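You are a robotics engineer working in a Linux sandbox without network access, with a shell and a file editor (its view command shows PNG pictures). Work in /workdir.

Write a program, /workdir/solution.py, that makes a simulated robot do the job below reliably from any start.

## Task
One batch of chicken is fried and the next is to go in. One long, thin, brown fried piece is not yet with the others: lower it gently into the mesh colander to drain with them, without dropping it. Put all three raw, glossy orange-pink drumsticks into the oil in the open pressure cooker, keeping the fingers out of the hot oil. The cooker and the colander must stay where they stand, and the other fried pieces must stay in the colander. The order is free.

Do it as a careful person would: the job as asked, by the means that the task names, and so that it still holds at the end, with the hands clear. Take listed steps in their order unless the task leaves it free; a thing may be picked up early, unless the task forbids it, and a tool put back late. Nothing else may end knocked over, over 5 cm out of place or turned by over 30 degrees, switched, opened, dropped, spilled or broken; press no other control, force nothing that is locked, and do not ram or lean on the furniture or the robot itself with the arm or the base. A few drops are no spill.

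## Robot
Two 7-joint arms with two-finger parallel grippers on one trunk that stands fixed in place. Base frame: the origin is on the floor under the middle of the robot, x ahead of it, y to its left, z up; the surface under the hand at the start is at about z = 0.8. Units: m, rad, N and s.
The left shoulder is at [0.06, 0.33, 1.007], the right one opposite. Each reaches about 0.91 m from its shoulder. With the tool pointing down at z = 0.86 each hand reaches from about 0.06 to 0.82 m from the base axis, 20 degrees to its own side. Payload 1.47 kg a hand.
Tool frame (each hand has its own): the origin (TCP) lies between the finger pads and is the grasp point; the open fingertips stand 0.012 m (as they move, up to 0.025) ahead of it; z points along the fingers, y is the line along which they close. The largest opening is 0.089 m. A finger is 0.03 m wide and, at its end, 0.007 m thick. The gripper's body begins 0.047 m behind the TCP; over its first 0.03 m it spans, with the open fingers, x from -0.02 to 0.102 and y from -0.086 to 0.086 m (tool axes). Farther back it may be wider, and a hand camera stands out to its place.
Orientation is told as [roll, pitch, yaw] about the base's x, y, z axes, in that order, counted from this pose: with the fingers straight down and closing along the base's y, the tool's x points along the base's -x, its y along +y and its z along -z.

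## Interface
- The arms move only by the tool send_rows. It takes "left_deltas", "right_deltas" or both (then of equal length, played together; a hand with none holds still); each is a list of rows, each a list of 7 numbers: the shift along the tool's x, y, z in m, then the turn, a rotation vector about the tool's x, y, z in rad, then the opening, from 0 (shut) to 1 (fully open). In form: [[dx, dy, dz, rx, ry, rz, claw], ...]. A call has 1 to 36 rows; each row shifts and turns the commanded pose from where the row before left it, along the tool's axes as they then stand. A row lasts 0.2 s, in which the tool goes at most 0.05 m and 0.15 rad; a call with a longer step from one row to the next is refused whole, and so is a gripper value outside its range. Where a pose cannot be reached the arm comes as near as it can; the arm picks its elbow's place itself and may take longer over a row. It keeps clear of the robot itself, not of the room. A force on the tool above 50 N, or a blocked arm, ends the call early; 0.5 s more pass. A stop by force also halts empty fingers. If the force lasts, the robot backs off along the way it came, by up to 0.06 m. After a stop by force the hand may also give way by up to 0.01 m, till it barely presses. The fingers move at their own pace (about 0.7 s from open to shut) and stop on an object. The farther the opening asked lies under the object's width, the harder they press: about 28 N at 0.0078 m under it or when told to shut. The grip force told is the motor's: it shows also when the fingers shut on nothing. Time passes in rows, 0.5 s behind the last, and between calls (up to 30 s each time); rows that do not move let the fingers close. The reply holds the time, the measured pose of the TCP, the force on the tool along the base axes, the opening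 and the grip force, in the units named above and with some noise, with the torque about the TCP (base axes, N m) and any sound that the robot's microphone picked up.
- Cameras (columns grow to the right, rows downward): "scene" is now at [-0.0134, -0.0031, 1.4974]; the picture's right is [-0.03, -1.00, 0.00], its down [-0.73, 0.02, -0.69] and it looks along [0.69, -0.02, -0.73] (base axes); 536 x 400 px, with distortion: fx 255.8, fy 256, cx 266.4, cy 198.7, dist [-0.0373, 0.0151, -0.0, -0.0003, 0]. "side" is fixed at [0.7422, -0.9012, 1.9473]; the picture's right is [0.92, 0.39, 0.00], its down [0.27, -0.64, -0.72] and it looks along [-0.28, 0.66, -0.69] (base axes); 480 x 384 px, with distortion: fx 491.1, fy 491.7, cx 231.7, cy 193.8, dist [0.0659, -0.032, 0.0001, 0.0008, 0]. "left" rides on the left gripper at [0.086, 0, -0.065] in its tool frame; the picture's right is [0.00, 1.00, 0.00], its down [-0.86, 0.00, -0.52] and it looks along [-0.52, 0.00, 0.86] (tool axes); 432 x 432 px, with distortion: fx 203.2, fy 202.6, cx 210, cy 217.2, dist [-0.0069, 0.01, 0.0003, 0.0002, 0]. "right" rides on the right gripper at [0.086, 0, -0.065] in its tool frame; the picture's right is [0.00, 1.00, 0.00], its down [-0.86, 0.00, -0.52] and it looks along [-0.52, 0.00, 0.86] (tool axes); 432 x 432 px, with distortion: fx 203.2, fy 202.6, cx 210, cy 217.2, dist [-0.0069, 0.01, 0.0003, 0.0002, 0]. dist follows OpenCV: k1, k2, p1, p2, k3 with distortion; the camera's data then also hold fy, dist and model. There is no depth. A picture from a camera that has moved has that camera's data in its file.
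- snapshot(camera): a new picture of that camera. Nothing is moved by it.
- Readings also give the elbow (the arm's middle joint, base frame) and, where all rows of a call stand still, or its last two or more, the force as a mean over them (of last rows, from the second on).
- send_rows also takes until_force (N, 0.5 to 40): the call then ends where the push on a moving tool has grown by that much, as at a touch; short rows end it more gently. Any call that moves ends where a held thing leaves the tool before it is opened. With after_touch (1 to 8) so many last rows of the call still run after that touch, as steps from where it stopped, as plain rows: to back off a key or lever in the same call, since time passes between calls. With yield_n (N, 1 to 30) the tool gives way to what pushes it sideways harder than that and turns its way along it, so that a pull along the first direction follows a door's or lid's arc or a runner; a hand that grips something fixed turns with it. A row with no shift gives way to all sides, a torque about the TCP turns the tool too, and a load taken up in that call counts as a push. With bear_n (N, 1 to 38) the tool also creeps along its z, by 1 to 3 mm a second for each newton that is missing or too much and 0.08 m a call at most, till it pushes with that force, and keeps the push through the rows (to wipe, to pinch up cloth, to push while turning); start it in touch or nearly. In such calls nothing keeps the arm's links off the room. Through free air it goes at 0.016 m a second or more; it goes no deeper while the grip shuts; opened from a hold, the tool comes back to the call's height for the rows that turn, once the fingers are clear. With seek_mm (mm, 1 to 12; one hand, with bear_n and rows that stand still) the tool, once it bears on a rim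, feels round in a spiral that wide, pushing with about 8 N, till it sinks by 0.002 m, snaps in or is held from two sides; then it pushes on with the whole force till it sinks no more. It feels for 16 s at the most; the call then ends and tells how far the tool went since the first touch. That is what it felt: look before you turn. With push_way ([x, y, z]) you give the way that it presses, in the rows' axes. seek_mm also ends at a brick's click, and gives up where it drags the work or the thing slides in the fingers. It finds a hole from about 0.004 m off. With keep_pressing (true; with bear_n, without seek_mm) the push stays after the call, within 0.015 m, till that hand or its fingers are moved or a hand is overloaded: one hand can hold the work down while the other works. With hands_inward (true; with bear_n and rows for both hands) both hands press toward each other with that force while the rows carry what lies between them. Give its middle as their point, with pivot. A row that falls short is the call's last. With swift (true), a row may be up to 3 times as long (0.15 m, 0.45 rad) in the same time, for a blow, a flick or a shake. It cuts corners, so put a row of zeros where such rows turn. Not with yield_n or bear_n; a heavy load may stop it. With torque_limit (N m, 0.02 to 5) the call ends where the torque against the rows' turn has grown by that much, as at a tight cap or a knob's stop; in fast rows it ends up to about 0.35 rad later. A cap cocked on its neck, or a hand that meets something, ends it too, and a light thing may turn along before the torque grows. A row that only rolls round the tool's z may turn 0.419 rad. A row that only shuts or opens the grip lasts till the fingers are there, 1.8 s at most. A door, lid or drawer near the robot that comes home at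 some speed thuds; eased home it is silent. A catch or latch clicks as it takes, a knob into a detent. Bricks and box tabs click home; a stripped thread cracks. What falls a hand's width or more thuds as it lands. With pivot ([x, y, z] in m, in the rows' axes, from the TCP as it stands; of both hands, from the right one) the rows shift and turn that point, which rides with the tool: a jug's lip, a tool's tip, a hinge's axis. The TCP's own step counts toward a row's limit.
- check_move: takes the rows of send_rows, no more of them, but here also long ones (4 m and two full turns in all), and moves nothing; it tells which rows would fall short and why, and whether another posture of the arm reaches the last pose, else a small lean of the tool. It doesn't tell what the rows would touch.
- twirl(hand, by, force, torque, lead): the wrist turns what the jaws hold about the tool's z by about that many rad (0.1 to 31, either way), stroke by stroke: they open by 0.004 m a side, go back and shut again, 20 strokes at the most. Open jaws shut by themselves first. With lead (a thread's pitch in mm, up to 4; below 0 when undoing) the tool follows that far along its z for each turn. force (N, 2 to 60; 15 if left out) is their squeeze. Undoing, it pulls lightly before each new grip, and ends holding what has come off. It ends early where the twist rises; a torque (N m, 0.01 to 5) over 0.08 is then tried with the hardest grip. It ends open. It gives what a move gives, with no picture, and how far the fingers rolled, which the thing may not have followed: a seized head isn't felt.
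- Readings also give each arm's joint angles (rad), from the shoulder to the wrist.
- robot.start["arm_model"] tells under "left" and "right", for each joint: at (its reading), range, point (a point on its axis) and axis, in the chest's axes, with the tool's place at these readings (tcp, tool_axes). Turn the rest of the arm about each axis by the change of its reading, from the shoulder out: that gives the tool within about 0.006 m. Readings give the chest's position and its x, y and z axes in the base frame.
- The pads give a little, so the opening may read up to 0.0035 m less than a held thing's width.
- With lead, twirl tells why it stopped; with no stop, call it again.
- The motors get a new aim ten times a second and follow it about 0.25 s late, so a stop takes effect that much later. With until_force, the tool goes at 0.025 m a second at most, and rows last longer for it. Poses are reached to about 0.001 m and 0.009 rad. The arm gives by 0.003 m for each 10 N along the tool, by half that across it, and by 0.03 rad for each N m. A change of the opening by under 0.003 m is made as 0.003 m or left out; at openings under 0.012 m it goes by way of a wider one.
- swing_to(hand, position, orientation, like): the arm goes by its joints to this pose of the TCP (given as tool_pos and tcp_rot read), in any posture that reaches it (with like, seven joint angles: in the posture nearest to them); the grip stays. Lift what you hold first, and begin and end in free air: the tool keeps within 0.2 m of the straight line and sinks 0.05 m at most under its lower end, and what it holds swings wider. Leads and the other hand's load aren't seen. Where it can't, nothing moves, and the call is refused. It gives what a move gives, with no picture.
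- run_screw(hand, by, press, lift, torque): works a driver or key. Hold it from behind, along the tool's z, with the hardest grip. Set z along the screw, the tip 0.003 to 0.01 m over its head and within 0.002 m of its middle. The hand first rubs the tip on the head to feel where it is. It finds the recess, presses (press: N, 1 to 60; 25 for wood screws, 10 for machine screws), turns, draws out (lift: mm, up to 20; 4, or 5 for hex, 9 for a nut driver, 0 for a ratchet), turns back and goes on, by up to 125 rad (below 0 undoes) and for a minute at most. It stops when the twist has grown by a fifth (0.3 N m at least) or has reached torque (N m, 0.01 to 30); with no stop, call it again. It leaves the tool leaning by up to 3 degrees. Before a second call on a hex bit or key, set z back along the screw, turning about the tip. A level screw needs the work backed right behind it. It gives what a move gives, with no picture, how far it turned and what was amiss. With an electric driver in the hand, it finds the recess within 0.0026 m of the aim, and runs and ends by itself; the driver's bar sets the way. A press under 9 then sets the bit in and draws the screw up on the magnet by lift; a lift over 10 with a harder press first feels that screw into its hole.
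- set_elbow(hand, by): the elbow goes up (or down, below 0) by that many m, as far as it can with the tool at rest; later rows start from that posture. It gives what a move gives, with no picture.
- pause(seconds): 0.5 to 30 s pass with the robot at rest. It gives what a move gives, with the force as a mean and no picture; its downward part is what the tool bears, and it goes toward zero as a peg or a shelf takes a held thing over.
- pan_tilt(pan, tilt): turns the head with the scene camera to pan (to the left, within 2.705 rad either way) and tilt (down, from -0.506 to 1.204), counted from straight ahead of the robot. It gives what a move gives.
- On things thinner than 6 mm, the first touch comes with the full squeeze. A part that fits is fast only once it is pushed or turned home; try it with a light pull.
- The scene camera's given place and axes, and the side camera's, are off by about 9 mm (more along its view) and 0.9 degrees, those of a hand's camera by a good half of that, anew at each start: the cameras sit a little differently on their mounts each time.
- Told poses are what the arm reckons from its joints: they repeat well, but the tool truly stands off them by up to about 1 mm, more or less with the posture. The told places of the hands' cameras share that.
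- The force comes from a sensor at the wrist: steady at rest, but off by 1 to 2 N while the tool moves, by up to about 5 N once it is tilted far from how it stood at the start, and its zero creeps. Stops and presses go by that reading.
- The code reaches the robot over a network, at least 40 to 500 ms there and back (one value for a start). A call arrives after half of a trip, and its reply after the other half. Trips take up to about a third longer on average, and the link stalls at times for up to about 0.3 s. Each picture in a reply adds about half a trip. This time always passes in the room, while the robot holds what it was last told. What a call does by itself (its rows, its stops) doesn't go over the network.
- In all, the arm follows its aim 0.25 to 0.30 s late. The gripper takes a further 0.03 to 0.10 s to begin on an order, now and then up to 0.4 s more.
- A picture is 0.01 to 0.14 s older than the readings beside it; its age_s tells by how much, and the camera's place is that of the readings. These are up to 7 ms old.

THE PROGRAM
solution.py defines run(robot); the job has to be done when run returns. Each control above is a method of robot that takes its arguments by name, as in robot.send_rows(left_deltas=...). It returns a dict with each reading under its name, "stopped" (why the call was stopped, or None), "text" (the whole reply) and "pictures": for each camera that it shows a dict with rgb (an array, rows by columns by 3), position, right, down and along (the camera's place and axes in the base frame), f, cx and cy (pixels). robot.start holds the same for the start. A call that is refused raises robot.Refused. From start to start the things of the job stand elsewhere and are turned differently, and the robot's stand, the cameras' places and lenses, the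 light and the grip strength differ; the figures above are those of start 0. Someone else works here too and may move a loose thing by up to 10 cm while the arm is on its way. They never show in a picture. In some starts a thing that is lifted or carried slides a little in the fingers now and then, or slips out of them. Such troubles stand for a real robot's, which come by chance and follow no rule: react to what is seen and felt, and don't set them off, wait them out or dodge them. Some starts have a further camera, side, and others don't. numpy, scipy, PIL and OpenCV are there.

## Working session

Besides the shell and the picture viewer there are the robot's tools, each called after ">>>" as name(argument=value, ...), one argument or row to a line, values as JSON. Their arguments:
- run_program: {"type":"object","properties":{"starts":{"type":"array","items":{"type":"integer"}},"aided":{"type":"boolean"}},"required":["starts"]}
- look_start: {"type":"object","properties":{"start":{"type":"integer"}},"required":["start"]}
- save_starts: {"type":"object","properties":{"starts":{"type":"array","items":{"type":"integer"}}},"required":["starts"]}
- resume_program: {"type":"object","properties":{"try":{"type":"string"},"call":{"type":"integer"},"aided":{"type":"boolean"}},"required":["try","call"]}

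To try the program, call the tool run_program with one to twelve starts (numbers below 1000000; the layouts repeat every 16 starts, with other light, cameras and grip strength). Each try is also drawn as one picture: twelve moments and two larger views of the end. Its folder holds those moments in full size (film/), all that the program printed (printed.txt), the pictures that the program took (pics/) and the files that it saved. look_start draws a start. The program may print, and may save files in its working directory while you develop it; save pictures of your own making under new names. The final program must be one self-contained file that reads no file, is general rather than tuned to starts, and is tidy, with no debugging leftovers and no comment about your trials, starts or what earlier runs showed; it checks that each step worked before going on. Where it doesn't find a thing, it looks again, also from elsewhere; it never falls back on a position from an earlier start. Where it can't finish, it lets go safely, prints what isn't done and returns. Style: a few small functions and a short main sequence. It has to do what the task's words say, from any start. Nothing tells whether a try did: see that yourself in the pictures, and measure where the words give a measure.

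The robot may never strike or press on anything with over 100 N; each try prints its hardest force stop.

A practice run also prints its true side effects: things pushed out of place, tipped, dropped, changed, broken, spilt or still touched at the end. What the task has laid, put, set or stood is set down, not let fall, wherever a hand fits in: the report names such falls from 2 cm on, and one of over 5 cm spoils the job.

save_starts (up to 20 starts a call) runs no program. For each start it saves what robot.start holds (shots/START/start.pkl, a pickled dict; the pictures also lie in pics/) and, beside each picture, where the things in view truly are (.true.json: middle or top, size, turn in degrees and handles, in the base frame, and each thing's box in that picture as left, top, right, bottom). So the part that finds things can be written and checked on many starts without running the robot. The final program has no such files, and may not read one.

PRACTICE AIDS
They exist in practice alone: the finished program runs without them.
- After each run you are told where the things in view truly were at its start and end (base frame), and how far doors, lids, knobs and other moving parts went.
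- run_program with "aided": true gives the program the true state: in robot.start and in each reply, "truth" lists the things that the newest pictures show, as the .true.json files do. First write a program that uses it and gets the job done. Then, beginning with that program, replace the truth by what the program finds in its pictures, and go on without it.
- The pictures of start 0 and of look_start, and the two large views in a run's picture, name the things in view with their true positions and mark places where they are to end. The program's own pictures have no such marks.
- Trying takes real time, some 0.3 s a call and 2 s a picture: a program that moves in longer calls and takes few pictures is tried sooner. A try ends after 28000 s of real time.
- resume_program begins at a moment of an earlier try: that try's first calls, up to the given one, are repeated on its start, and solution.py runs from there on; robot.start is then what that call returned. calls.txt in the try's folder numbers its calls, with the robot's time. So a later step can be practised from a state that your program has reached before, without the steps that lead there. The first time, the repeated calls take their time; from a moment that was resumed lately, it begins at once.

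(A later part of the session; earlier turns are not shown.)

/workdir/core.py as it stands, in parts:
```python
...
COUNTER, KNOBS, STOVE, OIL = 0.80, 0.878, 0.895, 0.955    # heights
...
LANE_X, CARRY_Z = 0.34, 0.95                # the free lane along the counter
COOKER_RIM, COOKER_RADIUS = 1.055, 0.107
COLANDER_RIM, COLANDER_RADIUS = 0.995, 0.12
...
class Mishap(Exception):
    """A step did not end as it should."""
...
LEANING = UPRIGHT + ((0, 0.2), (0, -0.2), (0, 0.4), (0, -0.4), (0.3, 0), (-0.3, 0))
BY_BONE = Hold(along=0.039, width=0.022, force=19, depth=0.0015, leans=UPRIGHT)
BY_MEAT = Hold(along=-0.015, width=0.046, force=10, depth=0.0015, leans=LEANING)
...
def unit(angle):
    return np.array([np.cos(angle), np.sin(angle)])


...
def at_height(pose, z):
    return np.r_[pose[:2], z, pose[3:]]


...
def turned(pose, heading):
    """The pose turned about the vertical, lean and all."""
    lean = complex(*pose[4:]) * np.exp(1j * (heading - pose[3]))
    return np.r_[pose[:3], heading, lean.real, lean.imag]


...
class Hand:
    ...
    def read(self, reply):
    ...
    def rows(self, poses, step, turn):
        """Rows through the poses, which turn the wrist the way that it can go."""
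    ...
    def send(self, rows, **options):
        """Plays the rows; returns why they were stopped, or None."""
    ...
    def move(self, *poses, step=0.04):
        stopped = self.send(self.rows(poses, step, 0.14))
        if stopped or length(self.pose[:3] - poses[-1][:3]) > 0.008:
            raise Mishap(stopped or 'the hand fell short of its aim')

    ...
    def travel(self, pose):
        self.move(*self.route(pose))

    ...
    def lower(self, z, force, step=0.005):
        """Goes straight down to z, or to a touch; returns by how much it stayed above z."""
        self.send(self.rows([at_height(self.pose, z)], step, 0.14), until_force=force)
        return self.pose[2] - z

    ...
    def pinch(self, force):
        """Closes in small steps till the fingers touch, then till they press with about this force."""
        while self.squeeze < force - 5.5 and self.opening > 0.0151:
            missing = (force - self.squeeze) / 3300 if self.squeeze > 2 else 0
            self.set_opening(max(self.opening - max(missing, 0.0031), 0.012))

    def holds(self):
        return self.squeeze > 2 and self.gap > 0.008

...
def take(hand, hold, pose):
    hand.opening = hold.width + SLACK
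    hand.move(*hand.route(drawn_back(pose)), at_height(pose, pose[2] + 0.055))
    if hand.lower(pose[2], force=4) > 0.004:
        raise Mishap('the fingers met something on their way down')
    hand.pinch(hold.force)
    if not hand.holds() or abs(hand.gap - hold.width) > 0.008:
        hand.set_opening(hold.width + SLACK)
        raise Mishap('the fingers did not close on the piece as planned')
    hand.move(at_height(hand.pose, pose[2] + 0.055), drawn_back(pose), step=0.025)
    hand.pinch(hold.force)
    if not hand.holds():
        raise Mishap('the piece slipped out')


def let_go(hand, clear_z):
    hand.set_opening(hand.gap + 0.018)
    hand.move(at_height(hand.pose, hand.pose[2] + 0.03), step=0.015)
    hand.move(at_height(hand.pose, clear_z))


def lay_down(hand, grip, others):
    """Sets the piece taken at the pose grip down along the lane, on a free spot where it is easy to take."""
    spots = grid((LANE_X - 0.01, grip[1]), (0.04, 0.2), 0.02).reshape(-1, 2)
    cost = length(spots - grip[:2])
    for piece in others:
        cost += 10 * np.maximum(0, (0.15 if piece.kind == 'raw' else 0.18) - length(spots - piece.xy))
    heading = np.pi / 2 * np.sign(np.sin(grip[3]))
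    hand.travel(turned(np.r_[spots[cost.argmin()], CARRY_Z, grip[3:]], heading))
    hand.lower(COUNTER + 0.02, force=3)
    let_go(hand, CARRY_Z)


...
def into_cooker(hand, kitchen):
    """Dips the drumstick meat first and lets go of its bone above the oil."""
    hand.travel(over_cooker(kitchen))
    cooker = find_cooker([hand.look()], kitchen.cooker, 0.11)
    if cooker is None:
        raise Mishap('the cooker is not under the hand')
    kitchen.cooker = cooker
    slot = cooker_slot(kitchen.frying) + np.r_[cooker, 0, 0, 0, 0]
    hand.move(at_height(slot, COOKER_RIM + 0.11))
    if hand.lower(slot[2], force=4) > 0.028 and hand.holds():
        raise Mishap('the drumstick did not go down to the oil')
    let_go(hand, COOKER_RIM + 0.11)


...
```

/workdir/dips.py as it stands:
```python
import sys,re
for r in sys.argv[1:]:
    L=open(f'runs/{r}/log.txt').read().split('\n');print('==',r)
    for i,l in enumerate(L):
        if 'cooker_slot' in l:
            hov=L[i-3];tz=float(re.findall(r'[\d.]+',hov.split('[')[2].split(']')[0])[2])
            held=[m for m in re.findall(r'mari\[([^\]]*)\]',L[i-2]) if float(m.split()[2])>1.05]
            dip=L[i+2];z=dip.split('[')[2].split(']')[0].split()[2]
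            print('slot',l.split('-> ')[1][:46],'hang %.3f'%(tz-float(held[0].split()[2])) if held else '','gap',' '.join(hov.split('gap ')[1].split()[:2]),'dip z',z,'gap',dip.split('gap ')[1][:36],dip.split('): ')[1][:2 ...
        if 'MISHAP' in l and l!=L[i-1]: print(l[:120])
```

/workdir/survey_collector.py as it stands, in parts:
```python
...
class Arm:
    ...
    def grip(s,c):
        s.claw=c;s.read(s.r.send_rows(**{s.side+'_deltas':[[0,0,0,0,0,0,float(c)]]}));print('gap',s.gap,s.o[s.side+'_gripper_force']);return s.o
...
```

>>> run_program(
  starts=[200,201,202,203,204,205,206,207],
  aided=true,
)

```text
start 200: the program ran to its end; ended at 271 s after 153 calls; force stops 0; side effects: marinated drumstick was let fall 2 cm into its place; picture: runs/014_start200/film.png
truly, at the start (base frame, m): long fried chicken piece middle [0.351, -0.333, 0.819], turned -90.0 degrees; colander top [0.609, -0.002, 0.916], turned -90.0 degrees; marinated drumstick middle [0.369, 0.217, 0.822], turned -82.0 degrees; marinated drumstick middle [0.253, 0.263, 0.82], turned -167.0 degrees; marinated drumstick middle [0.436, -0.023, 0.82], turned -75.0 degrees; fried thigh middle [0.594, 0.055, 0.943], turned -90.0 degrees; fried drumstick middle [0.565, -0.012, 0.936], turned -90.0 degrees; pressure cooker middle [0.664, 0.303, 0.993], turned -83.0 degrees; left burner knob middle [0.525, 0.15, 0.858], turned to -0.0 degrees (shut 0.0, open 170.0); small fried chicken piece middle [0.642, 0.073, 0.944], turned -89.0 degrees; mesh colander middle [0.609, -0.002, 0.945], turned -90.0 degrees; fried thigh middle [0.615, -0.061, 0.938], turned -90.0 degrees; middle burner knob middle [0.517, -0.08, 0.858], turned to -0.0 degrees (shut 0.0, open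 170.0); fried drumstick middle [0.631, -0.003, 0.938], turned -90.0 degrees
truly, at the end (base frame, m): long fried chicken piece middle [0.621, 0.007, 0.976], turned 101.0 degrees; colander top [0.609, -0.002, 0.916], turned -90.0 degrees; marinated drumstick middle [0.7, 0.201, 0.957], turned 9.0 degrees; cooker top [0.672, 0.24, 0.935], turned -83.0 degrees; marinated drumstick middle [0.685, 0.293, 0.955], turned 2.0 degrees; marinated drumstick middle [0.67, 0.248, 0.955], turned 8.0 degrees; steel plate middle [0.35, -0.338, 0.811], turned -90.0 degrees; egg bowl middle [0.565, -0.56, 0.835], turned -90.0 degrees; raw chicken plate middle [0.535, 0.535, 0.809], turned -90.0 degrees; skimmer middle [0.33, 0.673, 0.802], turned -90.0 degrees
truly, parts that move: left burner knob turns from 0 (shut) to 170 (open) degrees: -0 at the start, -0 to -0 on the way, -0 at the end; middle burner knob turns from 0 (shut) to 170 (open) degrees: -0 at the start, -0 to -0 on the way, -0 at the end; right burner knob turns from 0 (shut) to 170 (open) degrees: -0 at the start, -0 to -0 on the way, -0 at the end; left pan cupboard door turns from 0 (shut) to 108 (open) degrees: 0 at the start, 0 to 0 on the way, 0 at the end
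3 of 3 drumsticks in the oil, 1 of 1 fried piece in the colander

start 201: the program ran to its end; ended at 227 s after 130 calls; force stops 0; side effects: marinated drumstick was let fall 2 cm into its place; marinated drumstick was let fall 2 cm into its place; picture: runs/014_start201/film.png
truly, at the start (base frame, m): long fried chicken piece middle [0.351, -0.093, 0.819], turned -90.0 degrees; colander top [0.609, -0.002, 0.916], turned -90.0 degrees; marinated drumstick middle [0.368, 0.422, 0.822], turned -91.0 degrees; cooker top [0.672, 0.24, 0.935], turned -83.0 degrees; marinated drumstick middle [0.248, 0.355, 0.82], turned 113.0 degrees; marinated drumstick middle [0.401, 0.095, 0.82], turned 178.0 degrees; fried drumstick middle [0.565, -0.012, 0.936], turned -90.0 degrees; fried thigh middle [0.594, 0.055, 0.943], turned -90.0 degrees; mesh colander middle [0.609, -0.002, 0.945], turned -90.0 degrees; fried thigh middle [0.615, -0.061, 0.938], turned -90.0 degrees
truly, at the end (base frame, m): long fried chicken piece middle [0.623, 0.007, 0.976], turned 101.0 degrees; colander top [0.609, -0.002, 0.916], turned -90.0 degrees; marinated drumstick middle [0.696, 0.2, 0.957], turned -2.0 degrees; cooker top [0.672, 0.24, 0.935], turned -83.0 degrees; marinated drumstick middle [0.7, 0.298, 0.955], turned -2.0 degrees; marinated drumstick middle [0.664, 0.259, 0.955], turned 10.0 degrees; egg bowl middle [0.565, -0.56, 0.835], turned -90.0 degrees; raw chicken plate middle [0.535, 0.535, 0.809], turned -90.0 degrees; skimmer middle [0.33, 0.673, 0.802], turned -90.0 degrees
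truly, parts that move: right burner knob turns from 0 (shut) to 170 (open) degrees: -0 at the start, -0 to -0 on the way, -0 at the end; middle burner knob turns from 0 (shut) to 170 (open) degrees: -0 at the start, -0 to -0 on the way, -0 at the end; left burner knob turns from 0 (shut) to 170 (open) degrees: -0 at the start, -0 to -0 on the way, -0 at the end; left pan cupboard door turns from 0 (shut) to 108 (open) degrees: 0 at the start, 0 to 0 on the way, 0 at the end
3 of 3 drumsticks in the oil, 1 of 1 fried piece in the colander

start 202: the program ran to its end; ended at 271 s after 153 calls; force stops 0; side effects: marinated drumstick was let fall 2 cm into its place; picture: runs/014_start202/film.png
truly, at the start (base frame, m): long fried chicken piece middle [0.351, -0.356, 0.819], turned -90.0 degrees; colander top [0.609, 0.048, 0.916], turned -90.0 degrees; marinated drumstick middle [0.211, 0.118, 0.822], turned -90.0 degrees; cooker top [0.672, 0.29, 0.935], turned -83.0 degrees; marinated drumstick middle [0.425, 0.283, 0.82], turned -164.0 degrees; marinated drumstick middle [0.411, -0.042, 0.82], turned 11.0 degrees; fried drumstick middle [0.565, 0.038, 0.936], turned -90.0 degrees; fried thigh middle [0.615, -0.011, 0.938], turned -90.0 degrees; mesh colander middle [0.609, 0.048, 0.945], turned -90.0 degrees; middle burner knob middle [0.517, -0.03, 0.858], turned to -0.0 degrees (shut 0.0, open 170.0); fried thigh middle [0.594, 0.105, 0.943], turned -90.0 degrees
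truly, at the end (base frame, m): long fried chicken piece middle [0.622, 0.053, 0.976], turned 110.0 degrees; colander top [0.609, 0.048, 0.916], turned -90.0 degrees; marinated drumstick middle [0.684, 0.344, 0.957], turned 2.0 degrees; cooker top [0.672, 0.29, 0.935], turned -83.0 degrees; marinated drumstick middle [0.669, 0.296, 0.955], turned -1.0 degrees; marinated drumstick middle [0.682, 0.248, 0.955], turned -3.0 degrees; steel plate middle [0.35, -0.361, 0.811], turned -90.0 degrees; egg bowl middle [0.565, -0.51, 0.835], turned -90.0 degrees; pressure cooker middle [0.664, 0.353, 0.993], turned -83.0 degrees; raw chicken plate middle [0.535, 0.585, 0.809], turned -90.0 degrees
truly, parts that move: middle burner knob turns from 0 (shut) to 170 (open) degrees: -0 at the start, -0 to -0 on the way, -0 at the end; right burner knob turns from 0 (shut) to 170 (open) degrees: -0 at the start, -0 to -0 on the way, -0 at the end; left burner knob turns from 0 (shut) to 170 (open) degrees: -0 at the start, -0 to -0 on the way, -0 at the end; right pan cupboard door turns from 0 (shut) to 108 (open) degrees: 0 at the start, 0 to 0 on the way, 0 at the end
3 of 3 drumsticks in the oil, 1 of 1 fried piece in the colander

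start 203: the program ran to its end; ended at 260 s after 129 calls; force stops 0; side effects: marinated drumstick was let fall 2 cm into its place; picture: runs/014_start203/film.png
truly, at the start (base frame, m): long fried chicken piece middle [0.351, -0.009, 0.819], turned -90.0 degrees; colander top [0.609, 0.048, 0.916], turned -90.0 degrees; marinated drumstick middle [0.395, 0.415, 0.822], turned -158.0 degrees; cooker top [0.672, 0.29, 0.935], turned -83.0 degrees; marinated drumstick middle [0.229, 0.487, 0.82], turned 82.0 degrees; marinated drumstick middle [0.345, 0.169, 0.82], turned -128.0 degrees; fried drumstick middle [0.565, 0.038, 0.936], turned -90.0 degrees; fried thigh middle [0.594, 0.105, 0.943], turned -90.0 degrees; mesh colander middle [0.609, 0.048, 0.945], turned -90.0 degrees; fried thigh middle [0.615, -0.011, 0.938], turned -90.0 degrees; middle burner knob middle [0.517, -0.03, 0.858], turned to -0.0 degrees (shut 0.0, open 170.0); fried drumstick middle [0.631, 0.047, 0.938], turned -90.0 degrees; steel plate middle [0.35, -0.014, 0.811], turned -90.0 degrees; small fried chicken piece middle [0.642, 0.123, 0.944], turned -89.0 degrees
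truly, at the end (base frame, m): long fried chicken piece middle [0.621, 0.053, 0.976], turned 108.0 degrees; colander top [0.609, 0.048, 0.916], turned -90.0 degrees; marinated drumstick middle [0.666, 0.302, 0.957], turned 7.0 degrees; cooker top [0.672, 0.29, 0.935], turned -83.0 degrees; marinated drumstick middle [0.696, 0.344, 0.955], turned 0.0 degrees; marinated drumstick middle [0.695, 0.252, 0.955], turned -1.0 degrees; egg bowl middle [0.565, -0.51, 0.835], turned -90.0 degrees; pressure cooker middle [0.664, 0.353, 0.993], turned -83.0 degrees; raw chicken plate middle [0.535, 0.585, 0.809], turned -90.0 degrees
truly, parts that move: middle burner knob turns from 0 (shut) to 170 (open) degrees: -0 at the start, -0 to -0 on the way, -0 at the end; right burner knob turns from 0 (shut) to 170 (open) degrees: -0 at the start, -0 to -0 on the way, -0 at the end; left burner knob turns from 0 (shut) to 170 (open) degrees: -0 at the start, -0 to -0 on the way, -0 at the end; left pan cupboard door turns from 0 (shut) to 108 (open) degrees: 0 at the start, 0 to 0 on the way, 0 at the end
3 of 3 drumsticks in the oil, 1 of 1 fried piece in the colander

start 204: the program ran to its end; ended at 257 s after 153 calls; force stops 0; side effects: marinated drumstick was let fall 2 cm into its place; marinated drumstick was let fall 4 cm into its place; marinated drumstick was let fall 2 cm into its place; picture: runs/014_start204/film.png
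truly, at the start (base frame, m): long fried chicken piece middle [0.351, -0.175, 0.819], turned -90.0 degrees; colander top [0.609, -0.002, 0.916], turned -90.0 degrees; marinated drumstick middle [0.389, 0.392, 0.822], turned -13.0 degrees; marinated drumstick middle [0.239, 0.226, 0.82], turned 92.0 degrees; marinated drumstick middle [0.319, -0.002, 0.82], turned -71.0 degrees; fried drumstick middle [0.565, -0.012, 0.936], turned -90.0 degrees; mesh colander middle [0.609, -0.002, 0.945], turned -90.0 degrees; fried thigh middle [0.594, 0.055, 0.943], turned -90.0 degrees; fried thigh middle [0.615, -0.061, 0.938], turned -90.0 degrees; middle burner knob middle [0.517, -0.08, 0.858], turned to -0.0 degrees (shut 0.0, open 170.0); pressure cooker middle [0.664, 0.303, 0.993], turned -83.0 degrees; fried drumstick middle [0.631, -0.003, 0.938], turned -90.0 degrees
truly, at the end (base frame, m): long fried chicken piece middle [0.618, 0.005, 0.975], turned 97.0 degrees; colander top [0.609, -0.002, 0.916], turned -90.0 degrees; marinated drumstick middle [0.672, 0.251, 0.957], turned -20.0 degrees; cooker top [0.672, 0.24, 0.935], turned -83.0 degrees; marinated drumstick middle [0.715, 0.289, 0.955], turned -28.0 degrees; marinated drumstick middle [0.685, 0.2, 0.955], turned -19.0 degrees; egg bowl middle [0.565, -0.56, 0.835], turned -90.0 degrees; raw chicken plate middle [0.535, 0.535, 0.809], turned -90.0 degrees; skimmer middle [0.33, 0.673, 0.802], turned -90.0 degrees
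truly, parts that move: middle burner knob turns from 0 (shut) to 170 (open) degrees: -0 at the start, -0 to -0 on the way, -0 at the end; right burner knob turns from 0 (shut) to 170 (open) degrees: -0 at the start, -0 to -0 on the way, -0 at the end; left burner knob turns from 0 (shut) to 170 (open) degrees: -0 at the start, -0 to -0 on the way, -0 at the end; left pan cupboard door turns from 0 (shut) to 108 (open) degrees: 0 at the start, 0 to 0 on the way, 0 at the end
3 of 3 drumsticks in the oil, 1 of 1 fried piece in the colander

start 205: the program ran to its end; ended at 279 s after 153 calls; force stops 0; side effects: marinated drumstick was let fall 2 cm into its place; marinated drumstick was let fall 2 cm into its place; picture: runs/014_start205/film.png
truly, at the start (base frame, m): long fried chicken piece middle [0.351, -0.092, 0.819], turned -90.0 degrees; colander top [0.609, 0.048, 0.916], turned -90.0 degrees; marinated drumstick middle [0.454, 0.391, 0.822], turned 22.0 degrees; cooker top [0.672, 0.29, 0.935], turned -83.0 degrees; marinated drumstick middle [0.269, 0.421, 0.82], turned -28.0 degrees; marinated drumstick middle [0.302, 0.098, 0.82], turned 173.0 degrees; fried drumstick middle [0.565, 0.038, 0.936], turned -90.0 degrees; mesh colander middle [0.609, 0.048, 0.945], turned -90.0 degrees; fried thigh middle [0.594, 0.105, 0.943], turned -90.0 degrees; fried thigh middle [0.615, -0.011, 0.938], turned -90.0 degrees; middle burner knob middle [0.517, -0.03, 0.858], turned to -0.0 degrees (shut 0.0, open 170.0); fried drumstick middle [0.631, 0.047, 0.938], turned -90.0 degrees
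truly, at the end (base frame, m): long fried chicken piece middle [0.623, 0.056, 0.976], turned 107.0 degrees; colander top [0.609, 0.048, 0.916], turned -90.0 degrees; marinated drumstick middle [0.664, 0.302, 0.957], turned 7.0 degrees; cooker top [0.672, 0.29, 0.935], turned -83.0 degrees; marinated drumstick middle [0.693, 0.347, 0.955], turned -4.0 degrees; marinated drumstick middle [0.707, 0.258, 0.955], turned 4.0 degrees; egg bowl middle [0.565, -0.51, 0.835], turned -90.0 degrees; raw chicken plate middle [0.535, 0.585, 0.809], turned -90.0 degrees; pressure cooker middle [0.664, 0.353, 0.993], turned -83.0 degrees
truly, parts that move: middle burner knob turns from 0 (shut) to 170 (open) degrees: -0 at the start, -0 to -0 on the way, -0 at the end; right burner knob turns from 0 (shut) to 170 (open) degrees: -0 at the start, -0 to -0 on the way, -0 at the end; left burner knob turns from 0 (shut) to 170 (open) degrees: -0 at the start, -0 to -0 on the way, -0 at the end; left pan cupboard door turns from 0 (shut) to 108 (open) degrees: 0 at the start, 0 to 0 on the way, 0 at the end
3 of 3 drumsticks in the oil, 1 of 1 fried piece in the colander

start 206: the program ran to its end; ended at 334 s after 185 calls; force stops 0; side effects: marinated drumstick was let fall 2 cm into its place; marinated drumstick was let fall 2 cm into its place; picture: runs/014_start206/film.png
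truly, at the start (base frame, m): long fried chicken piece middle [0.269, -0.225, 0.819], turned -90.0 degrees; colander top [0.609, -0.002, 0.916], turned -90.0 degrees; marinated drumstick middle [0.423, 0.306, 0.822], turned -50.0 degrees; marinated drumstick middle [0.241, 0.376, 0.82], turned -5.0 degrees; marinated drumstick middle [0.391, 0.146, 0.82], turned 166.0 degrees; fried drumstick middle [0.565, -0.012, 0.936], turned -90.0 degrees; mesh colander middle [0.609, -0.002, 0.945], turned -90.0 degrees; fried thigh middle [0.594, 0.055, 0.943], turned -90.0 degrees; fried thigh middle [0.615, -0.061, 0.938], turned -90.0 degrees; fried drumstick middle [0.631, -0.003, 0.938], turned -90.0 degrees; small fried chicken piece middle [0.642, 0.073, 0.944], turned -89.0 degrees; small fried chicken piece middle [0.665, 0.026, 0.935], turned -90.0 degrees; middle burner knob middle [0.517, -0.08, 0.858], turned to -0.0 degrees (shut 0.0, open 170.0); left burner knob middle [0.525, 0.15, 0.858], turned to -0.0 degrees (shut 0.0, open 170.0); right burner knob middle [0.511, -0.243, 0.858], turned to -0.0 degrees (shut 0.0, open 170.0); pan support middle [0.632, -0.289, 0.912], turned -94.0 degrees
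truly, at the end (base frame, m): long fried chicken piece middle [0.626, 0.009, 0.977], turned 104.0 degrees; colander top [0.609, -0.002, 0.916], turned -90.0 degrees; marinated drumstick middle [0.66, 0.234, 0.957], turned -3.0 degrees; cooker top [0.672, 0.24, 0.935], turned -83.0 degrees; marinated drumstick middle [0.685, 0.286, 0.955], turned 0.0 degrees; marinated drumstick middle [0.69, 0.182, 0.949], turned -3.0 degrees; egg bowl middle [0.565, -0.56, 0.835], turned -90.0 degrees; raw chicken plate middle [0.535, 0.535, 0.809], turned -90.0 degrees; skimmer middle [0.33, 0.673, 0.802], turned -90.0 degrees
truly, parts that move: middle burner knob turns from 0 (shut) to 170 (open) degrees: -0 at the start, -0 to -0 on the way, -0 at the end; left burner knob turns from 0 (shut) to 170 (open) degrees: -0 at the start, -0 to -0 on the way, -0 at the end; right burner knob turns from 0 (shut) to 170 (open) degrees: -0 at the start, -0 to -0 on the way, -0 at the end; left pan cupboard door turns from 0 (shut) to 108 (open) degrees: 0 at the start, 0 to 0 on the way, 0 at the end
Starting afresh: the drumstick did not go down to the oil
3 of 3 drumsticks in the oil, 1 of 1 fried piece in the colander

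start 207: the program ran to its end; ended at 227 s after 129 calls; force stops 0; side effects: marinated drumstick was let fall 2 cm into its place; picture: runs/014_start207/film.png
truly, at the start (base frame, m): long fried chicken piece middle [0.351, -0.328, 0.819], turned -90.0 degrees; colander top [0.609, -0.002, 0.916], turned -90.0 degrees; marinated drumstick middle [0.365, 0.152, 0.822], turned 147.0 degrees; marinated drumstick middle [0.316, 0.299, 0.82], turned -101.0 degrees; marinated drumstick middle [0.301, -0.084, 0.82], turned -163.0 degrees; fried drumstick middle [0.565, -0.012, 0.936], turned -90.0 degrees
truly, at the end (base frame, m): long fried chicken piece middle [0.62, 0.002, 0.976], turned 101.0 degrees; colander top [0.609, -0.002, 0.916], turned -90.0 degrees; marinated drumstick middle [0.664, 0.256, 0.957], turned 1.0 degrees; cooker top [0.672, 0.24, 0.935], turned -83.0 degrees; marinated drumstick middle [0.689, 0.199, 0.955], turned 2.0 degrees; marinated drumstick middle [0.691, 0.305, 0.955], turned -3.0 degrees; egg bowl middle [0.565, -0.56, 0.835], turned -90.0 degrees; steel plate middle [0.35, -0.333, 0.811], turned -90.0 degrees; raw chicken plate middle [0.535, 0.535, 0.809], turned -90.0 degrees; skimmer middle [0.33, 0.673, 0.802], turned -90.0 degrees
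truly, parts that move: right burner knob turns from 0 (shut) to 170 (open) degrees: -0 at the start, -0 to -0 on the way, -0 at the end; middle burner knob turns from 0 (shut) to 170 (open) degrees: -0 at the start, -0 to -0 on the way, -0 at the end; left burner knob turns from 0 (shut) to 170 (open) degrees: -0 at the start, -0 to -0 on the way, -0 at the end; right pan cupboard door turns from 0 (shut) to 108 (open) degrees: 0 at the start, 0 to 0 on the way, 0 at the end
3 of 3 drumsticks in the oil, 1 of 1 fried piece in the colander
```

```bash
cd /workdir && python3 dips.py 014_start20{0,1,2,3,4,5,6,7}
```

```text
== 014_start200
slot [0.03  0.037 1.004 0.    0.55  0.262]  hang 0.028 gap 0.0204 15.8 dip z 1.002 gap 0.0204 16.1 F [ 0.1 -0.1  0.7] j7 0. 
slot [ 0.035 -0.033  1.004  0.15   0.583 -0.177]  hang 0.024 gap 0.0216 16.8 dip z 1.004 gap 0.0216 16.5 F [ 0.1 -0.2  0.4] j7 0. 
slot [0.015 0.002 0.998 0.15  0.544 0.082]  hang 0.026 gap 0.0209 15.6 dip z 0.998 gap 0.0209 15.7 F [-0.4  0.  -1. ] j7 0. 
== 014_start201
slot [0.03  0.037 1.004 0.    0.55  0.262]  hang 0.028 gap 0.0211 14.4 dip z 1.004 gap 0.0211 14.0 F [-0.5 -0.1 -1.6] j7 0. 
slot [ 0.03  -0.037  1.004  0.     0.55  -0.263]  hang 0.024 gap 0.0211 14.3 dip z 1.004 gap 0.0211 14.5 F [-0.4  0.  -0.4] j7 0. 
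slot [0.014 0.01  0.999 0.15  0.536 0.134]  hang 0.027 gap 0.0207 13.6 dip z 0.999 gap 0.0207 13.5 F [0.8 0.  1. ] j7 0.161 
== 014_start202
slot [0.03  0.037 1.004 0.    0.55  0.262]  hang 0.025 gap 0.0208 16.1 dip z 1.004 gap 0.0208 16.0 F [-0.1 -0.3 -0.1] j7 0. 
slot [ 0.03  -0.037  1.004  0.     0.55  -0.263]  hang 0.026 gap 0.0204 21.1 dip z 1.004 gap 0.0204 20.6 F [ 0.  -0.2  2.5] j7 -0 
slot [ 0.015 -0.002  0.998 -0.15   0.544 -0.082]  hang 0.038 gap 0.0212 13.8 dip z 0.996 gap 0.0208 13.0 F [-0.3 -0.3  0.8] j7 -0 
== 014_start203
slot [0.03  0.037 1.004 0.    0.55  0.262]  hang 0.026 gap 0.0216 17.1 dip z 1.004 gap 0.0216 17.0 F [ 0.1 -0.3 -0.1] j7 0. 
slot [ 0.03  -0.037  1.004  0.     0.55  -0.263]  hang 0.028 gap 0.0209 17.3 dip z 1.005 gap 0.0209 17.0 F [-0.1 -0.5  2.2] j7 -0 
slot [0.014 0.01  0.999 0.15  0.536 0.134]  hang 0.025 gap 0.0212 15.6 dip z 1.004 gap 0.0212 16.1 F [-0.3 -0.3  1.1] j7 0. the force on the tool 
== 014_start204
slot [0.03  0.037 1.004 0.    0.55  0.262]  hang 0.041 gap 0.0216 14.3 dip z 1.031 gap 0.0216 13.8 F [-2.3  0.  -0.9] j7 0. the force on the tool 
slot [ 0.018 -0.045  1.004 -0.3    0.448 -0.413]  hang 0.027 gap 0.0209 15.1 dip z 1.009 gap 0.0209 14.7 F [-2.4 -0.3  0.4] j7 -0 the force on the tool 
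slot [ 0.014 -0.004  0.998 -0.3    0.525 -0.163]  hang 0.024 gap 0.0211 13.5 dip z 1.004 gap 0.0209 13.6 F [-2.3 -0.2  0. ] j7 -0 the force on the tool 
== 014_start205
slot [0.03  0.037 1.004 0.    0.55  0.262]  hang 0.025 gap 0.0224 17.6 dip z 1.004 gap 0.0224 17.5 F [-0.3 -0.3 -0.9] j7 0. 
slot [ 0.03  -0.037  1.004  0.     0.55  -0.263]  hang 0.026 gap 0.0209 15.7 dip z 1.006 gap 0.0209 15.9 F [-0.5 -0.2  0.9] j7 -0 
slot [0.014 0.01  0.999 0.15  0.536 0.134]  hang 0.024 gap 0.0213 14.8 dip z 1.003 gap 0.0213 14.2 F [0.4 0.4 2.7] j7 0.52  
== 014_start206
slot [0.03  0.037 1.004 0.    0.55  0.262]  hang 0.026 gap 0.0211 17.3 dip z 1.004 gap 0.0211 17.0 F [-0.4  0.1  0.4] j7 0. 
slot [ 0.03  -0.037  1.004  0.     0.55  -0.263]  hang 0.060 gap 0.0191 27.3 dip z 1.055 gap 0.0191 27.9 F [-0.9  0.6  0.3] j7 0. the force on the tool 
[70 128s] into_cooker MISHAP the drumstick did not go down to the oil
slot [ 0.03  -0.037  1.004  0.     0.55  -0.263]  hang 0.029 gap 0.0228 16.4 dip z 1.004 gap 0.0228 16.5 F [-0.8  0.3 -1.2] j7 0. 
slot [ 0.015 -0.007  0.999  0.     0.55  -0.052]  hang 0.026 gap 0.0208 16.4 dip z 1.004 gap 0.0208 16.8 F [-0.7  0.  -1.1] j7 0. the force on the tool 
== 014_start207
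slot [0.03  0.037 1.004 0.    0.55  0.262]  hang 0.026 gap 0.0207 13.2 dip z 1.004 gap 0.0207 13.4 F [ 0.3  0.  -0.9] j7 0. 
slot [ 0.03  -0.037  1.004  0.     0.55  -0.263]  hang 0.027 gap 0.0216 17.3 dip z 1.004 gap 0.0213 17.2 F [ 0.2 -0.1  0.6] j7 0. 
slot [0.014 0.01  0.999 0.15  0.536 0.134]  hang 0.026 gap 0.0207 20.7 dip z 1.005 gap 0.0207 20.9 F [-0.1 -0.4  0.3] j7 0. the force on the tool 
```

View /workdir/runs/014_start204/film.png

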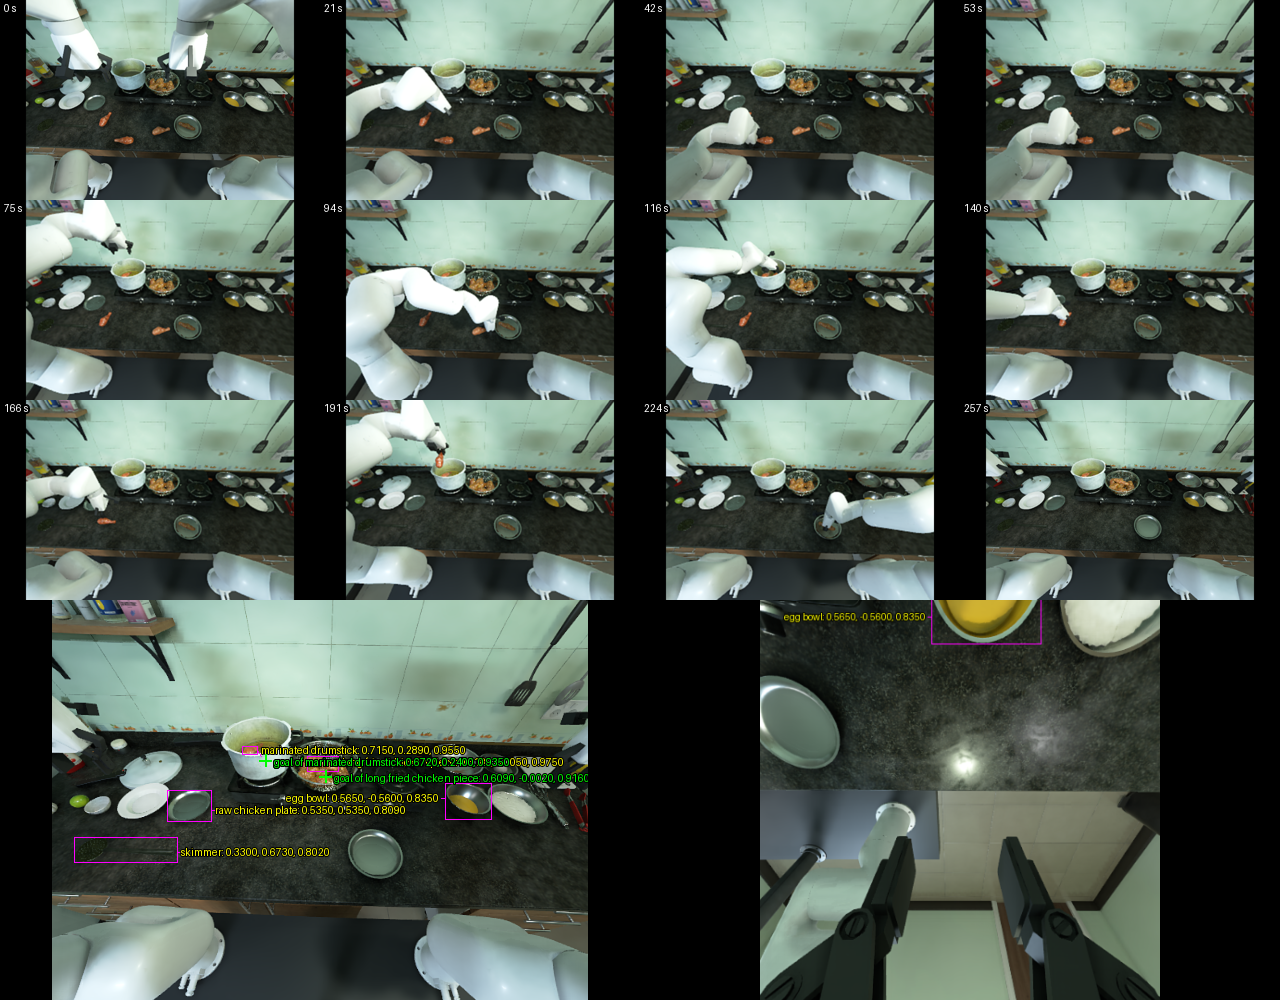

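```bash
cd /workdir && awk -F'[][ ]' '$2>=54 && $2<=84' runs/014_start206/log.txt | cut -c1-230; echo; grep -n -m1 cooker_slot runs/014_start204/log.txt;  awk -F'[][ ]' '$2>=28 && $2<=56' runs/014_start204/log.txt | cut -c1-230
```

```text
[62 106s]   l 1  [0.353 0.161 0.825] [-0.    0.   -0.31] gap 0.0215 3.7 F [-0.1  0.2  0.3] j7 -2.862  
[63 108s]   l 1  [0.353 0.161 0.825] [-0.    0.   -0.31] gap 0.0208 16.2 F [-0.2  0.4  0.4] j7 -2.861  
[64 110s]   l 6  [0.353 0.162 0.95 ] [ 0.   -0.   -0.31] gap 0.0195 13.2 F [ 0.   0.2 -0.8] j7 -2.822  
[65 111s]   l 1  [0.353 0.162 0.95 ] [ 0.   -0.   -0.31] gap 0.0191 27.9 F [-0.3  0.2 -0.9] j7 -2.819  
[65 111s] take -> None 
[66 119s]   l 36  [0.533 0.238 1.194] [0.   0.55 3.14] gap 0.0191 28.1 F [-0.7  0.3 -1.1] j7 0.059  
[67 120s]   l 2  [0.609 0.237 1.195] [0.   0.55 3.14] gap 0.0191 27.3 F [-0.7  0.3 -1. ] j7 0.161  
[68 120s]   truth long[ 0.269 -0.225  0.819]@-90 mari[0.423 0.306 0.822]@-50 mari[0.685 0.286 0.955]@0 mari[0.61  0.243 1.135]@-66
[68 120s] find_rim -> [0.668 0.238] 0.56
[68 120s] cooker_slot -> [ 0.03  -0.037  1.004  0.     0.55  -0.263] 
[69 122s]   l 3  [0.698 0.2   1.164] [ 0.3   0.54 -3.05] gap 0.0191 28.0 F [-0.8  0.3 -1.6] j7 0.175  
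[70 128s]   l 33 uf [0.699 0.201 1.055] [ 0.3   0.54 -3.05] gap 0.0191 27.9 F [-0.9  0.6  0.3] j7 0.129 stopped in row 25 (left hand): the force on the tool changed by as much as was asked; the commanded pose now l 
[70 128s] into_cooker MISHAP the drumstick did not go down to the oil
[71 129s]   l 3  [0.698 0.2   1.169] [ 0.3   0.54 -3.05] gap 0.0191 28.0 F [-0.7  0.6 -0.7] j7 0.173  
[72 135s]   l 27  [0.351 0.163 0.949] [ 0.    0.   -1.58] gap 0.0191 28.1 F [-0.5 -0.2 -0.9] j7 1.391  
[73 137s]   l 26 uf [0.351 0.164 0.923] [ 0.    0.   -1.58] gap 0.0191 27.6 F [-0.1  0.2  0.5] j7 1.377 stopped in row 7 (left hand): the force on the tool changed by as much as was asked; the commanded pose now li 
[75 140s]   l 3  [0.351 0.163 0.954] [ 0.    0.   -1.58] gap 0.0373 0.0 F [-0.1  0.1 -0.3] j7 1.395  
[76 140s]   l 1  [0.351 0.163 0.951] [ 0.    0.   -1.58] gap 0.0373 0.1 F [-0.2  0.  -0.1] j7 1.393  
[76 140s] lay_down -> None 
[77 144s]   l 15  [0.359 0.2   1.2  ] [ 0.   -0.   -3.14] gap 0.0888 0.1 F [-0.1 -0.3  0.1] j7 0.12  
[78 144s]   truth long[ 0.269 -0.225  0.819]@-90 mari[0.423 0.306 0.822]@-50 mari[0.685 0.286 0.955]@0 mari[0.375 0.23  0.814]@110
[78 144s] find_pieces -> [raw[0.369 0.225]@114, raw[0.42  0.301]@-53] 
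[79 144s] plan_grip -> [hold0.039, [ 0.353  0.26   0.826  1.984 -0.     0.   ]] 
[80 149s]   l 18  [0.353 0.261 0.949] [-0.    0.   -1.15] gap 0.0888 0.1 F [-0.2  0.1  0.1] j7 1.543  
[81 149s]   truth long[ 0.269 -0.225  0.819]@-90 mari[0.423 0.306 0.822]@-50 mari[0.685 0.286 0.955]@0 mari[0.375 0.23  0.814]@110
[81 149s] find_pieces -> [raw[0.368 0.223]@113, raw[0.418 0.305]@-53] 
[82 149s] plan_grip -> [hold0.039, [ 0.353  0.259  0.826  1.98  -0.     0.   ]] 
[83 151s]   l 3  [0.353 0.259 0.881] [ 0.    0.   -1.16] gap 0.0488 0.1 F [ 0.1  0.2 -0.2] j7 1.503  
[84 154s]   l 11 uf [0.353 0.259 0.825] [ 0.01 -0.   -1.16] gap 0.0488 0.0 F [ 0.2 -0.3  0. ] j7 1.463  

39:[38 61s] cooker_slot -> [0.03  0.037 1.004 0.    0.55  0.262] 
[34 52s]   l 1  [0.241 0.265 0.826] [-0.    0.   -1.59] gap 0.0228 5.7 F [0.  0.  0.2] j7 1.621  
[35 53s]   l 1  [0.241 0.265 0.826] [-0.    0.   -1.59] gap 0.0221 14.4 F [0.  0.1 0.2] j7 1.621  
[36 54s]   l 6  [0.241 0.265 0.95 ] [ 0.    0.   -1.58] gap 0.0216 14.3 F [ 0.1  0.2 -1.1] j7 1.63  
[36 54s] take -> None 
[37 61s]   l 27  [0.611 0.238 1.196] [0.01 0.55 3.14] gap 0.0216 14.3 F [-2.3 -0.1 -0.4] j7 0.239  
[38 61s]   truth long[ 0.351 -0.175  0.819]@-90 mari[0.389 0.392 0.822]@-13 mari[0.589 0.238 1.155]@8 mari[ 0.319 -0.002  0.82 ]@-71
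[38 61s] find_rim -> [0.68  0.244] 0.49
[38 61s] cooker_slot -> [0.03  0.037 1.004 0.    0.55  0.262] 
[39 63s]   l 3  [0.71  0.281 1.165] [-0.29  0.54  3.06] gap 0.0216 14.2 F [-2.1  0.2 -1.5] j7 0.291  
[40 69s]   l 33 uf [0.71  0.281 1.031] [-0.29  0.54  3.06] gap 0.0216 13.8 F [-2.3  0.  -0.9] j7 0.459 stopped in row 30 (left hand): the force on the tool changed by as much as was asked; the commanded pose now l 
[42 72s]   l 3  [0.71  0.281 1.061] [-0.29  0.54  3.06] gap 0.0401 0.1 F [-2.2 -0.1  0.2] j7 0.417  
[43 74s]   l 3  [0.71  0.281 1.164] [-0.29  0.54  3.06] gap 0.0401 0.1 F [-2.4  0.1  0.3] j7 0.29  
[43 74s] into_cooker -> None 
[44 75s]   l 3  [0.619 0.244 1.194] [-0.    0.55  3.14] gap 0.0888 0.1 F [-2.5 -0.2  0. ] j7 0.232  
[45 75s]   truth long[ 0.351 -0.175  0.819]@-90 mari[0.389 0.392 0.822]@-13 mari[0.715 0.289 0.955]@-28 mari[ 0.319 -0.002  0.82 ]@-71
[45 75s] meat_in -> arr(267, 2) 
[46 78s]   l 13  [0.361 0.201 1.201] [0.   0.   3.14] gap 0.0888 0.0 F [0.  0.3 0.2] j7 0.368  
[47 78s]   truth long[ 0.351 -0.175  0.819]@-90 mari[0.389 0.392 0.822]@-13 mari[0.715 0.289 0.955]@-28 mari[ 0.319 -0.002  0.82 ]@-71
[47 78s] find_pieces -> [raw[0.318 0.   ]@-73, fried[ 0.354 -0.171]@68] 
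[48 78s] plan_grip -> [hold0.039, [ 0.33  -0.037  0.826 -1.266  0.     0.   ]] 
[49 82s]   l 13  [ 0.33  -0.038  0.95 ] [-0.    0.    1.88] gap 0.0888 0.0 F [-0.1  0.1  0.4] j7 -0.333  
[50 82s]   truth long[ 0.351 -0.175  0.819]@-90 mari[0.389 0.392 0.822]@-13 mari[0.715 0.289 0.955]@-28 mari[ 0.319 -0.002  0.82 ]@-71
[50 82s] find_pieces -> [raw[ 0.315 -0.006]@-73] 
[51 82s] plan_grip -> [hold0.039, [ 0.326 -0.043  0.826 -1.277  0.     0.   ]] 
[52 84s]   l 3  [ 0.327 -0.042  0.879] [-0.    0.    1.87] gap 0.0485 0.0 F [-0.1  0.   0.1] j7 -0.298  
[53 87s]   l 11 uf [ 0.327 -0.042  0.825] [-0.   -0.    1.87] gap 0.0485 0.0 F [-0.3  0.2  0.3] j7 -0.257  
```

```bash
cd /workdir && python3 - <<'E'
import re,glob,numpy as np
# force against commanded opening is not logged; list the successive squeezes of every pinch
for f in sorted(glob.glob('runs/014_*/log.txt')):
    out=[];cur=[]
    for l in open(f):
        m=re.search(r'\]   ([lr]) (\d+) +(uf )?\[.*gap ([\d.]+) ([\d.]+) F',l)
        if m and m.group(2)=='1' and float(m.group(5))>1: cur.append(f'{float(m.group(4))*1000:.1f}:{m.group(5)}')
        elif m and m.group(2)=='6' and cur: cur.append(f'up {float(m.group(4))*1000:.1f}:{m.group(5)}')
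        elif 'take ->' in l: out.append(' '.join(cur));cur=[]
    print(f[5:17],' | '.join(out))
E
grep -n "def split" -A32 per.py
```

```text
014_start200 21.1:3.1 20.4:15.5 up 20.4:15.7 | 22.0:5.8 21.6:16.4 up 21.6:16.7 | 46.3:6.8 | 21.6:3.2 20.9:16.0 up 20.9:15.5 | 34.4:1.2 33.6:7.0 up 33.6:6.9
014_start201 22.1:5.0 21.1:14.0 up 21.1:14.5 | 21.8:5.1 21.1:14.6 up 21.1:14.7 | 21.8:3.2 20.7:13.9 up 20.7:13.6 | 20.7:13.6 34.3:2.0 33.7:5.0 up 33.7:5.2
014_start202 21.6:3.2 20.8:16.2 up 20.8:16.1 | 48.0:2.5 46.8:7.4 up 46.0:5.5 | 21.6:3.7 20.8:12.9 20.4:20.6 up 20.4:21.0 | 22.0:5.6 21.2:14.7 up 21.2:13.6 | 33.5:5.4 up 33.5:5.2
014_start203 22.0:8.2 21.6:16.6 up 21.6:16.1 | 21.6:3.1 20.9:17.2 up 20.9:17.4 | 26.3:1.1 21.6:6.8 21.2:16.1 up 21.2:15.7 | 33.1:8.8 up 33.1:8.9
014_start204 22.8:5.7 22.1:14.4 up 21.6:14.3 | 21.6:2.5 20.9:16.2 up 20.9:15.4 | 46.8:6.5 up 46.8:6.2 | 21.6:3.6 21.1:13.7 up 21.1:14.3 | 33.6:5.0 up 33.6:4.2 33.1:11.0
014_start205 22.8:7.5 22.4:17.1 up 22.4:17.3 | 21.7:3.7 20.9:15.7 up 20.9:15.8 | 47.5:2.0 46.7:6.4 up 46.7:7.5 | 22.0:5.4 21.3:14.2 up 21.3:15.0 | 34.6:1.5 33.4:7.1 up 33.4:7.4
014_start206 22.1:8.3 21.5:17.3 up 21.1:17.3 | 21.5:3.7 20.8:16.2 up 19.5:13.2 19.1:27.9 | 23.8:2.0 23.1:10.3 22.8:16.2 up 22.8:16.9 | 47.9:1.3 46.5:8.9 up 46.5:9.0 | 21.5:5.3 20.8:16.6 up 20.8:17.0 | 34.3:1.5 33.3:7.8 up 33.3:8.0
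014_start207 21.3:4.1 20.7:14.1 up 20.7:13.8 | 21.9:4.5 21.6:16.8 up 21.6:16.6 | 27.6:3.3 21.6:3.1 20.7:13.2 20.7:21.0 up 20.7:21.2 | 34.5:1.2 33.6:7.3 up 33.6:6.9
49:def split(blob,xy,res):
50-    """Cuts a blob of touching pieces apart, by fitting a drumstick's outline again and again."""
51-    stencil=grid((0,0),0.08,res)
52-    parts=[]
53-    while blob.sum()*res**2>0.0055 and len(parts)<3:
54-        padded=np.pad(blob,len(stencil)//2).astype(np.float32)
55-        fits=[]
56-        for heading in np.arange(36)*np.pi/18:
57-            body=silhouette(stencil,heading)
58-            ring=silhouette(stencil,heading,0.016)&~silhouette(stencil,heading,0.004)
59-            fit=cv2.matchTemplate(padded,(body/body.sum()-0.8*ring/ring.sum()).astype(np.float32),cv2.TM_CCORR)
60-            fits.append((fit.max(),heading,fit.argmax()))
61-        _,heading,at=max(fits)
62-        offsets=xy-xy.reshape(-1,2)[at]
63-        parts.append(blob&silhouette(offsets,heading,0.003))
64-        blob=cv2.morphologyEx((blob&~parts[-1]).astype(np.uint8),cv2.MORPH_OPEN,np.ones((5,5)))>0
65-    return parts+[blob]
66-def find_pieces(pic,centre,half,z=COUNTER+AXIS,res=0.002):
67-    xy=grid(centre,half,res)
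68-    red=from_above(pic,redness(pic),xy,z)
69-    near=cv2.dilate(cv2.GaussianBlur(red,(0,0),1.5),np.ones((15,15)))
70-    meat=cv2.medianBlur((red>np.maximum(0.07,0.5*near)).astype(np.uint8),5)
71-    meat=cv2.morphologyEx(meat,cv2.MORPH_OPEN,cv2.getStructuringElement(cv2.MORPH_ELLIPSE,(7,7)))
72-    v,u=np.indices(pic['rgb'].shape[:2])
73-    free=((abs(u-pic['cx'])<0.3*pic['f'])|(v-pic['cy']<0.14*pic['f']))&(v-pic['cy']<0.8*pic['f'])
74-    unseen=cv2.dilate(1-from_above(pic,free.astype(np.uint8),xy,z),np.ones((5,5)),borderValue=1)>0
75-    count,labels,stats,_=cv2.connectedComponentsWithStats(meat)
76-    found=[]
77-    for k in range(1,count):
78-        left,top,width,height,area=stats[k]
79-        box=np.s_[top:top+height,left:left+width]
80-        blob=labels[box]==k
81-        if 0.0018<area*res**2<0.018 and not unseen[box][blob].any():
```

```bash
cd /workdir && for r in 009_start10 009_start8 009_start0 008_start0 008_start13 008_start4; do echo $r $(grep -o "gap [0-9.]* [0-9.]*" runs/$r/log.txt | awk '$3>20{print $2":"$3}' | sort -t: -k2 -n | tail -4); done; ls runs/009_start10; head -5 runs/009_start10/calls.txt | cut -c1-200
```

```text
009_start10 0.0187:28.0 0.0185:28.2 0.0192:28.4 0.0187:28.5
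009_start8 0.0208:28.2 0.0208:28.2 0.0208:28.2 0.0208:28.7
009_start0 0.0208:28.1 0.0188:28.2 0.0176:28.4 0.0208:28.4
008_start0 0.0204:28.0 0.0204:28.2 0.0212:28.3 0.0212:28.6
008_start13 0.0203:28.1 0.0209:28.1 0.0203:28.2 0.0215:28.3
008_start4 0.0192:28.2 0.0196:28.2 0.0201:28.3 0.0201:28.3
calls.txt
film
film.png
log.txt
pics
printed.txt
solution.py
1 3.5 s send_rows
2 3.9 s snapshot
3 7.5 s send_rows
4 7.8 s snapshot
5 11.7 s send_rows
```

```bash
cd /workdir && cp core.py core_v1.py && python3 - <<'E'
s=open('core.py').read()
s=s.replace("(force - self.squeeze) / 3300","(force - self.squeeze) / 3000")
s=s.replace("width=0.022, force=19","width=0.022, force=21")
s=s.replace("""    hand.pinch(hold.force)
    if not hand.holds():
        raise Mishap('the piece slipped out')
""","""    hand.pinch(hold.force - 3)
    if not hand.holds():
        raise Mishap('the piece slipped out')
""")
s=s.replace('''def let_go(hand, clear_z):
''','''def lower_level(hand, pose, floor):
    """Lowers a drumstick held by its bone to the pose; returns by how much it stayed above it. One that has
    swung down in the fingers touches early; the hand then steps back and levels it in an arc about the meat."""
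    if hand.lower(pose[2], force=4) > 0.012 and hand.holds():
        slopes = np.arcsin(np.clip((np.array([hand.pose[2], pose[2]]) - floor - 0.038) / 0.085, -1, 0.97))
        arc = [np.r_[pose[:2] + 0.085 * (np.cos(slope) - np.cos(slopes[1])) * unit(pose[3]),
                     floor + 0.038 + 0.085 * np.sin(slope), pose[3:]] for slope in np.linspace(*slopes, 8)]
        above = hand.pose[2] + 0.01
        hand.send(hand.rows([at_height(hand.pose, above), at_height(arc[0], above), *arc], 0.005, 0.14), until_force=8)
    return hand.pose[2] - pose[2]


def let_go(hand, clear_z):
''')
s=s.replace("""def lay_down(hand, grip, others):""","""def lay_down(hand, hold, grip, others):""")
s=s.replace("""    hand.travel(turned(np.r_[spots[cost.argmin()], CARRY_Z, grip[3:]], heading))
    hand.lower(COUNTER + 0.02, force=3)
""","""    pose = turned(np.r_[spots[cost.argmin()], grip[2:]], heading)
    hand.travel(at_height(pose, CARRY_Z))
    if hold is BY_BONE:
        lower_level(hand, pose, COUNTER)
    else:
        hand.lower(COUNTER + 0.02, force=3)
""")
s=s.replace("lay_down(hand, grip, others)","lay_down(hand, hold, grip, others)")
s=s.replace("if hand.lower(slot[2], force=4) > 0.028 and hand.holds():","if lower_level(hand, slot, COOKER_FLOOR) > 0.025 and hand.holds():")
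s=s.replace("COOKER_RIM, COOKER_RADIUS = 1.055, 0.107","COOKER_FLOOR, COOKER_RIM, COOKER_RADIUS = 0.935, 1.055, 0.107")
s=s.replace("hand.move(at_height(slot, COOKER_RIM + 0.11))","hand.move(at_height(slot, COOKER_RIM + 0.13))")
open('core.py','w').write(s)
E
# test build: a deliberately weak bone grip, to see the levelling arc at work
(sed 's/width=0.022, force=21/width=0.022, force=9/; s/along=0.039/along=0.045/' core.py; cat dev.py) > solution.py
```

```text
(no output)
```

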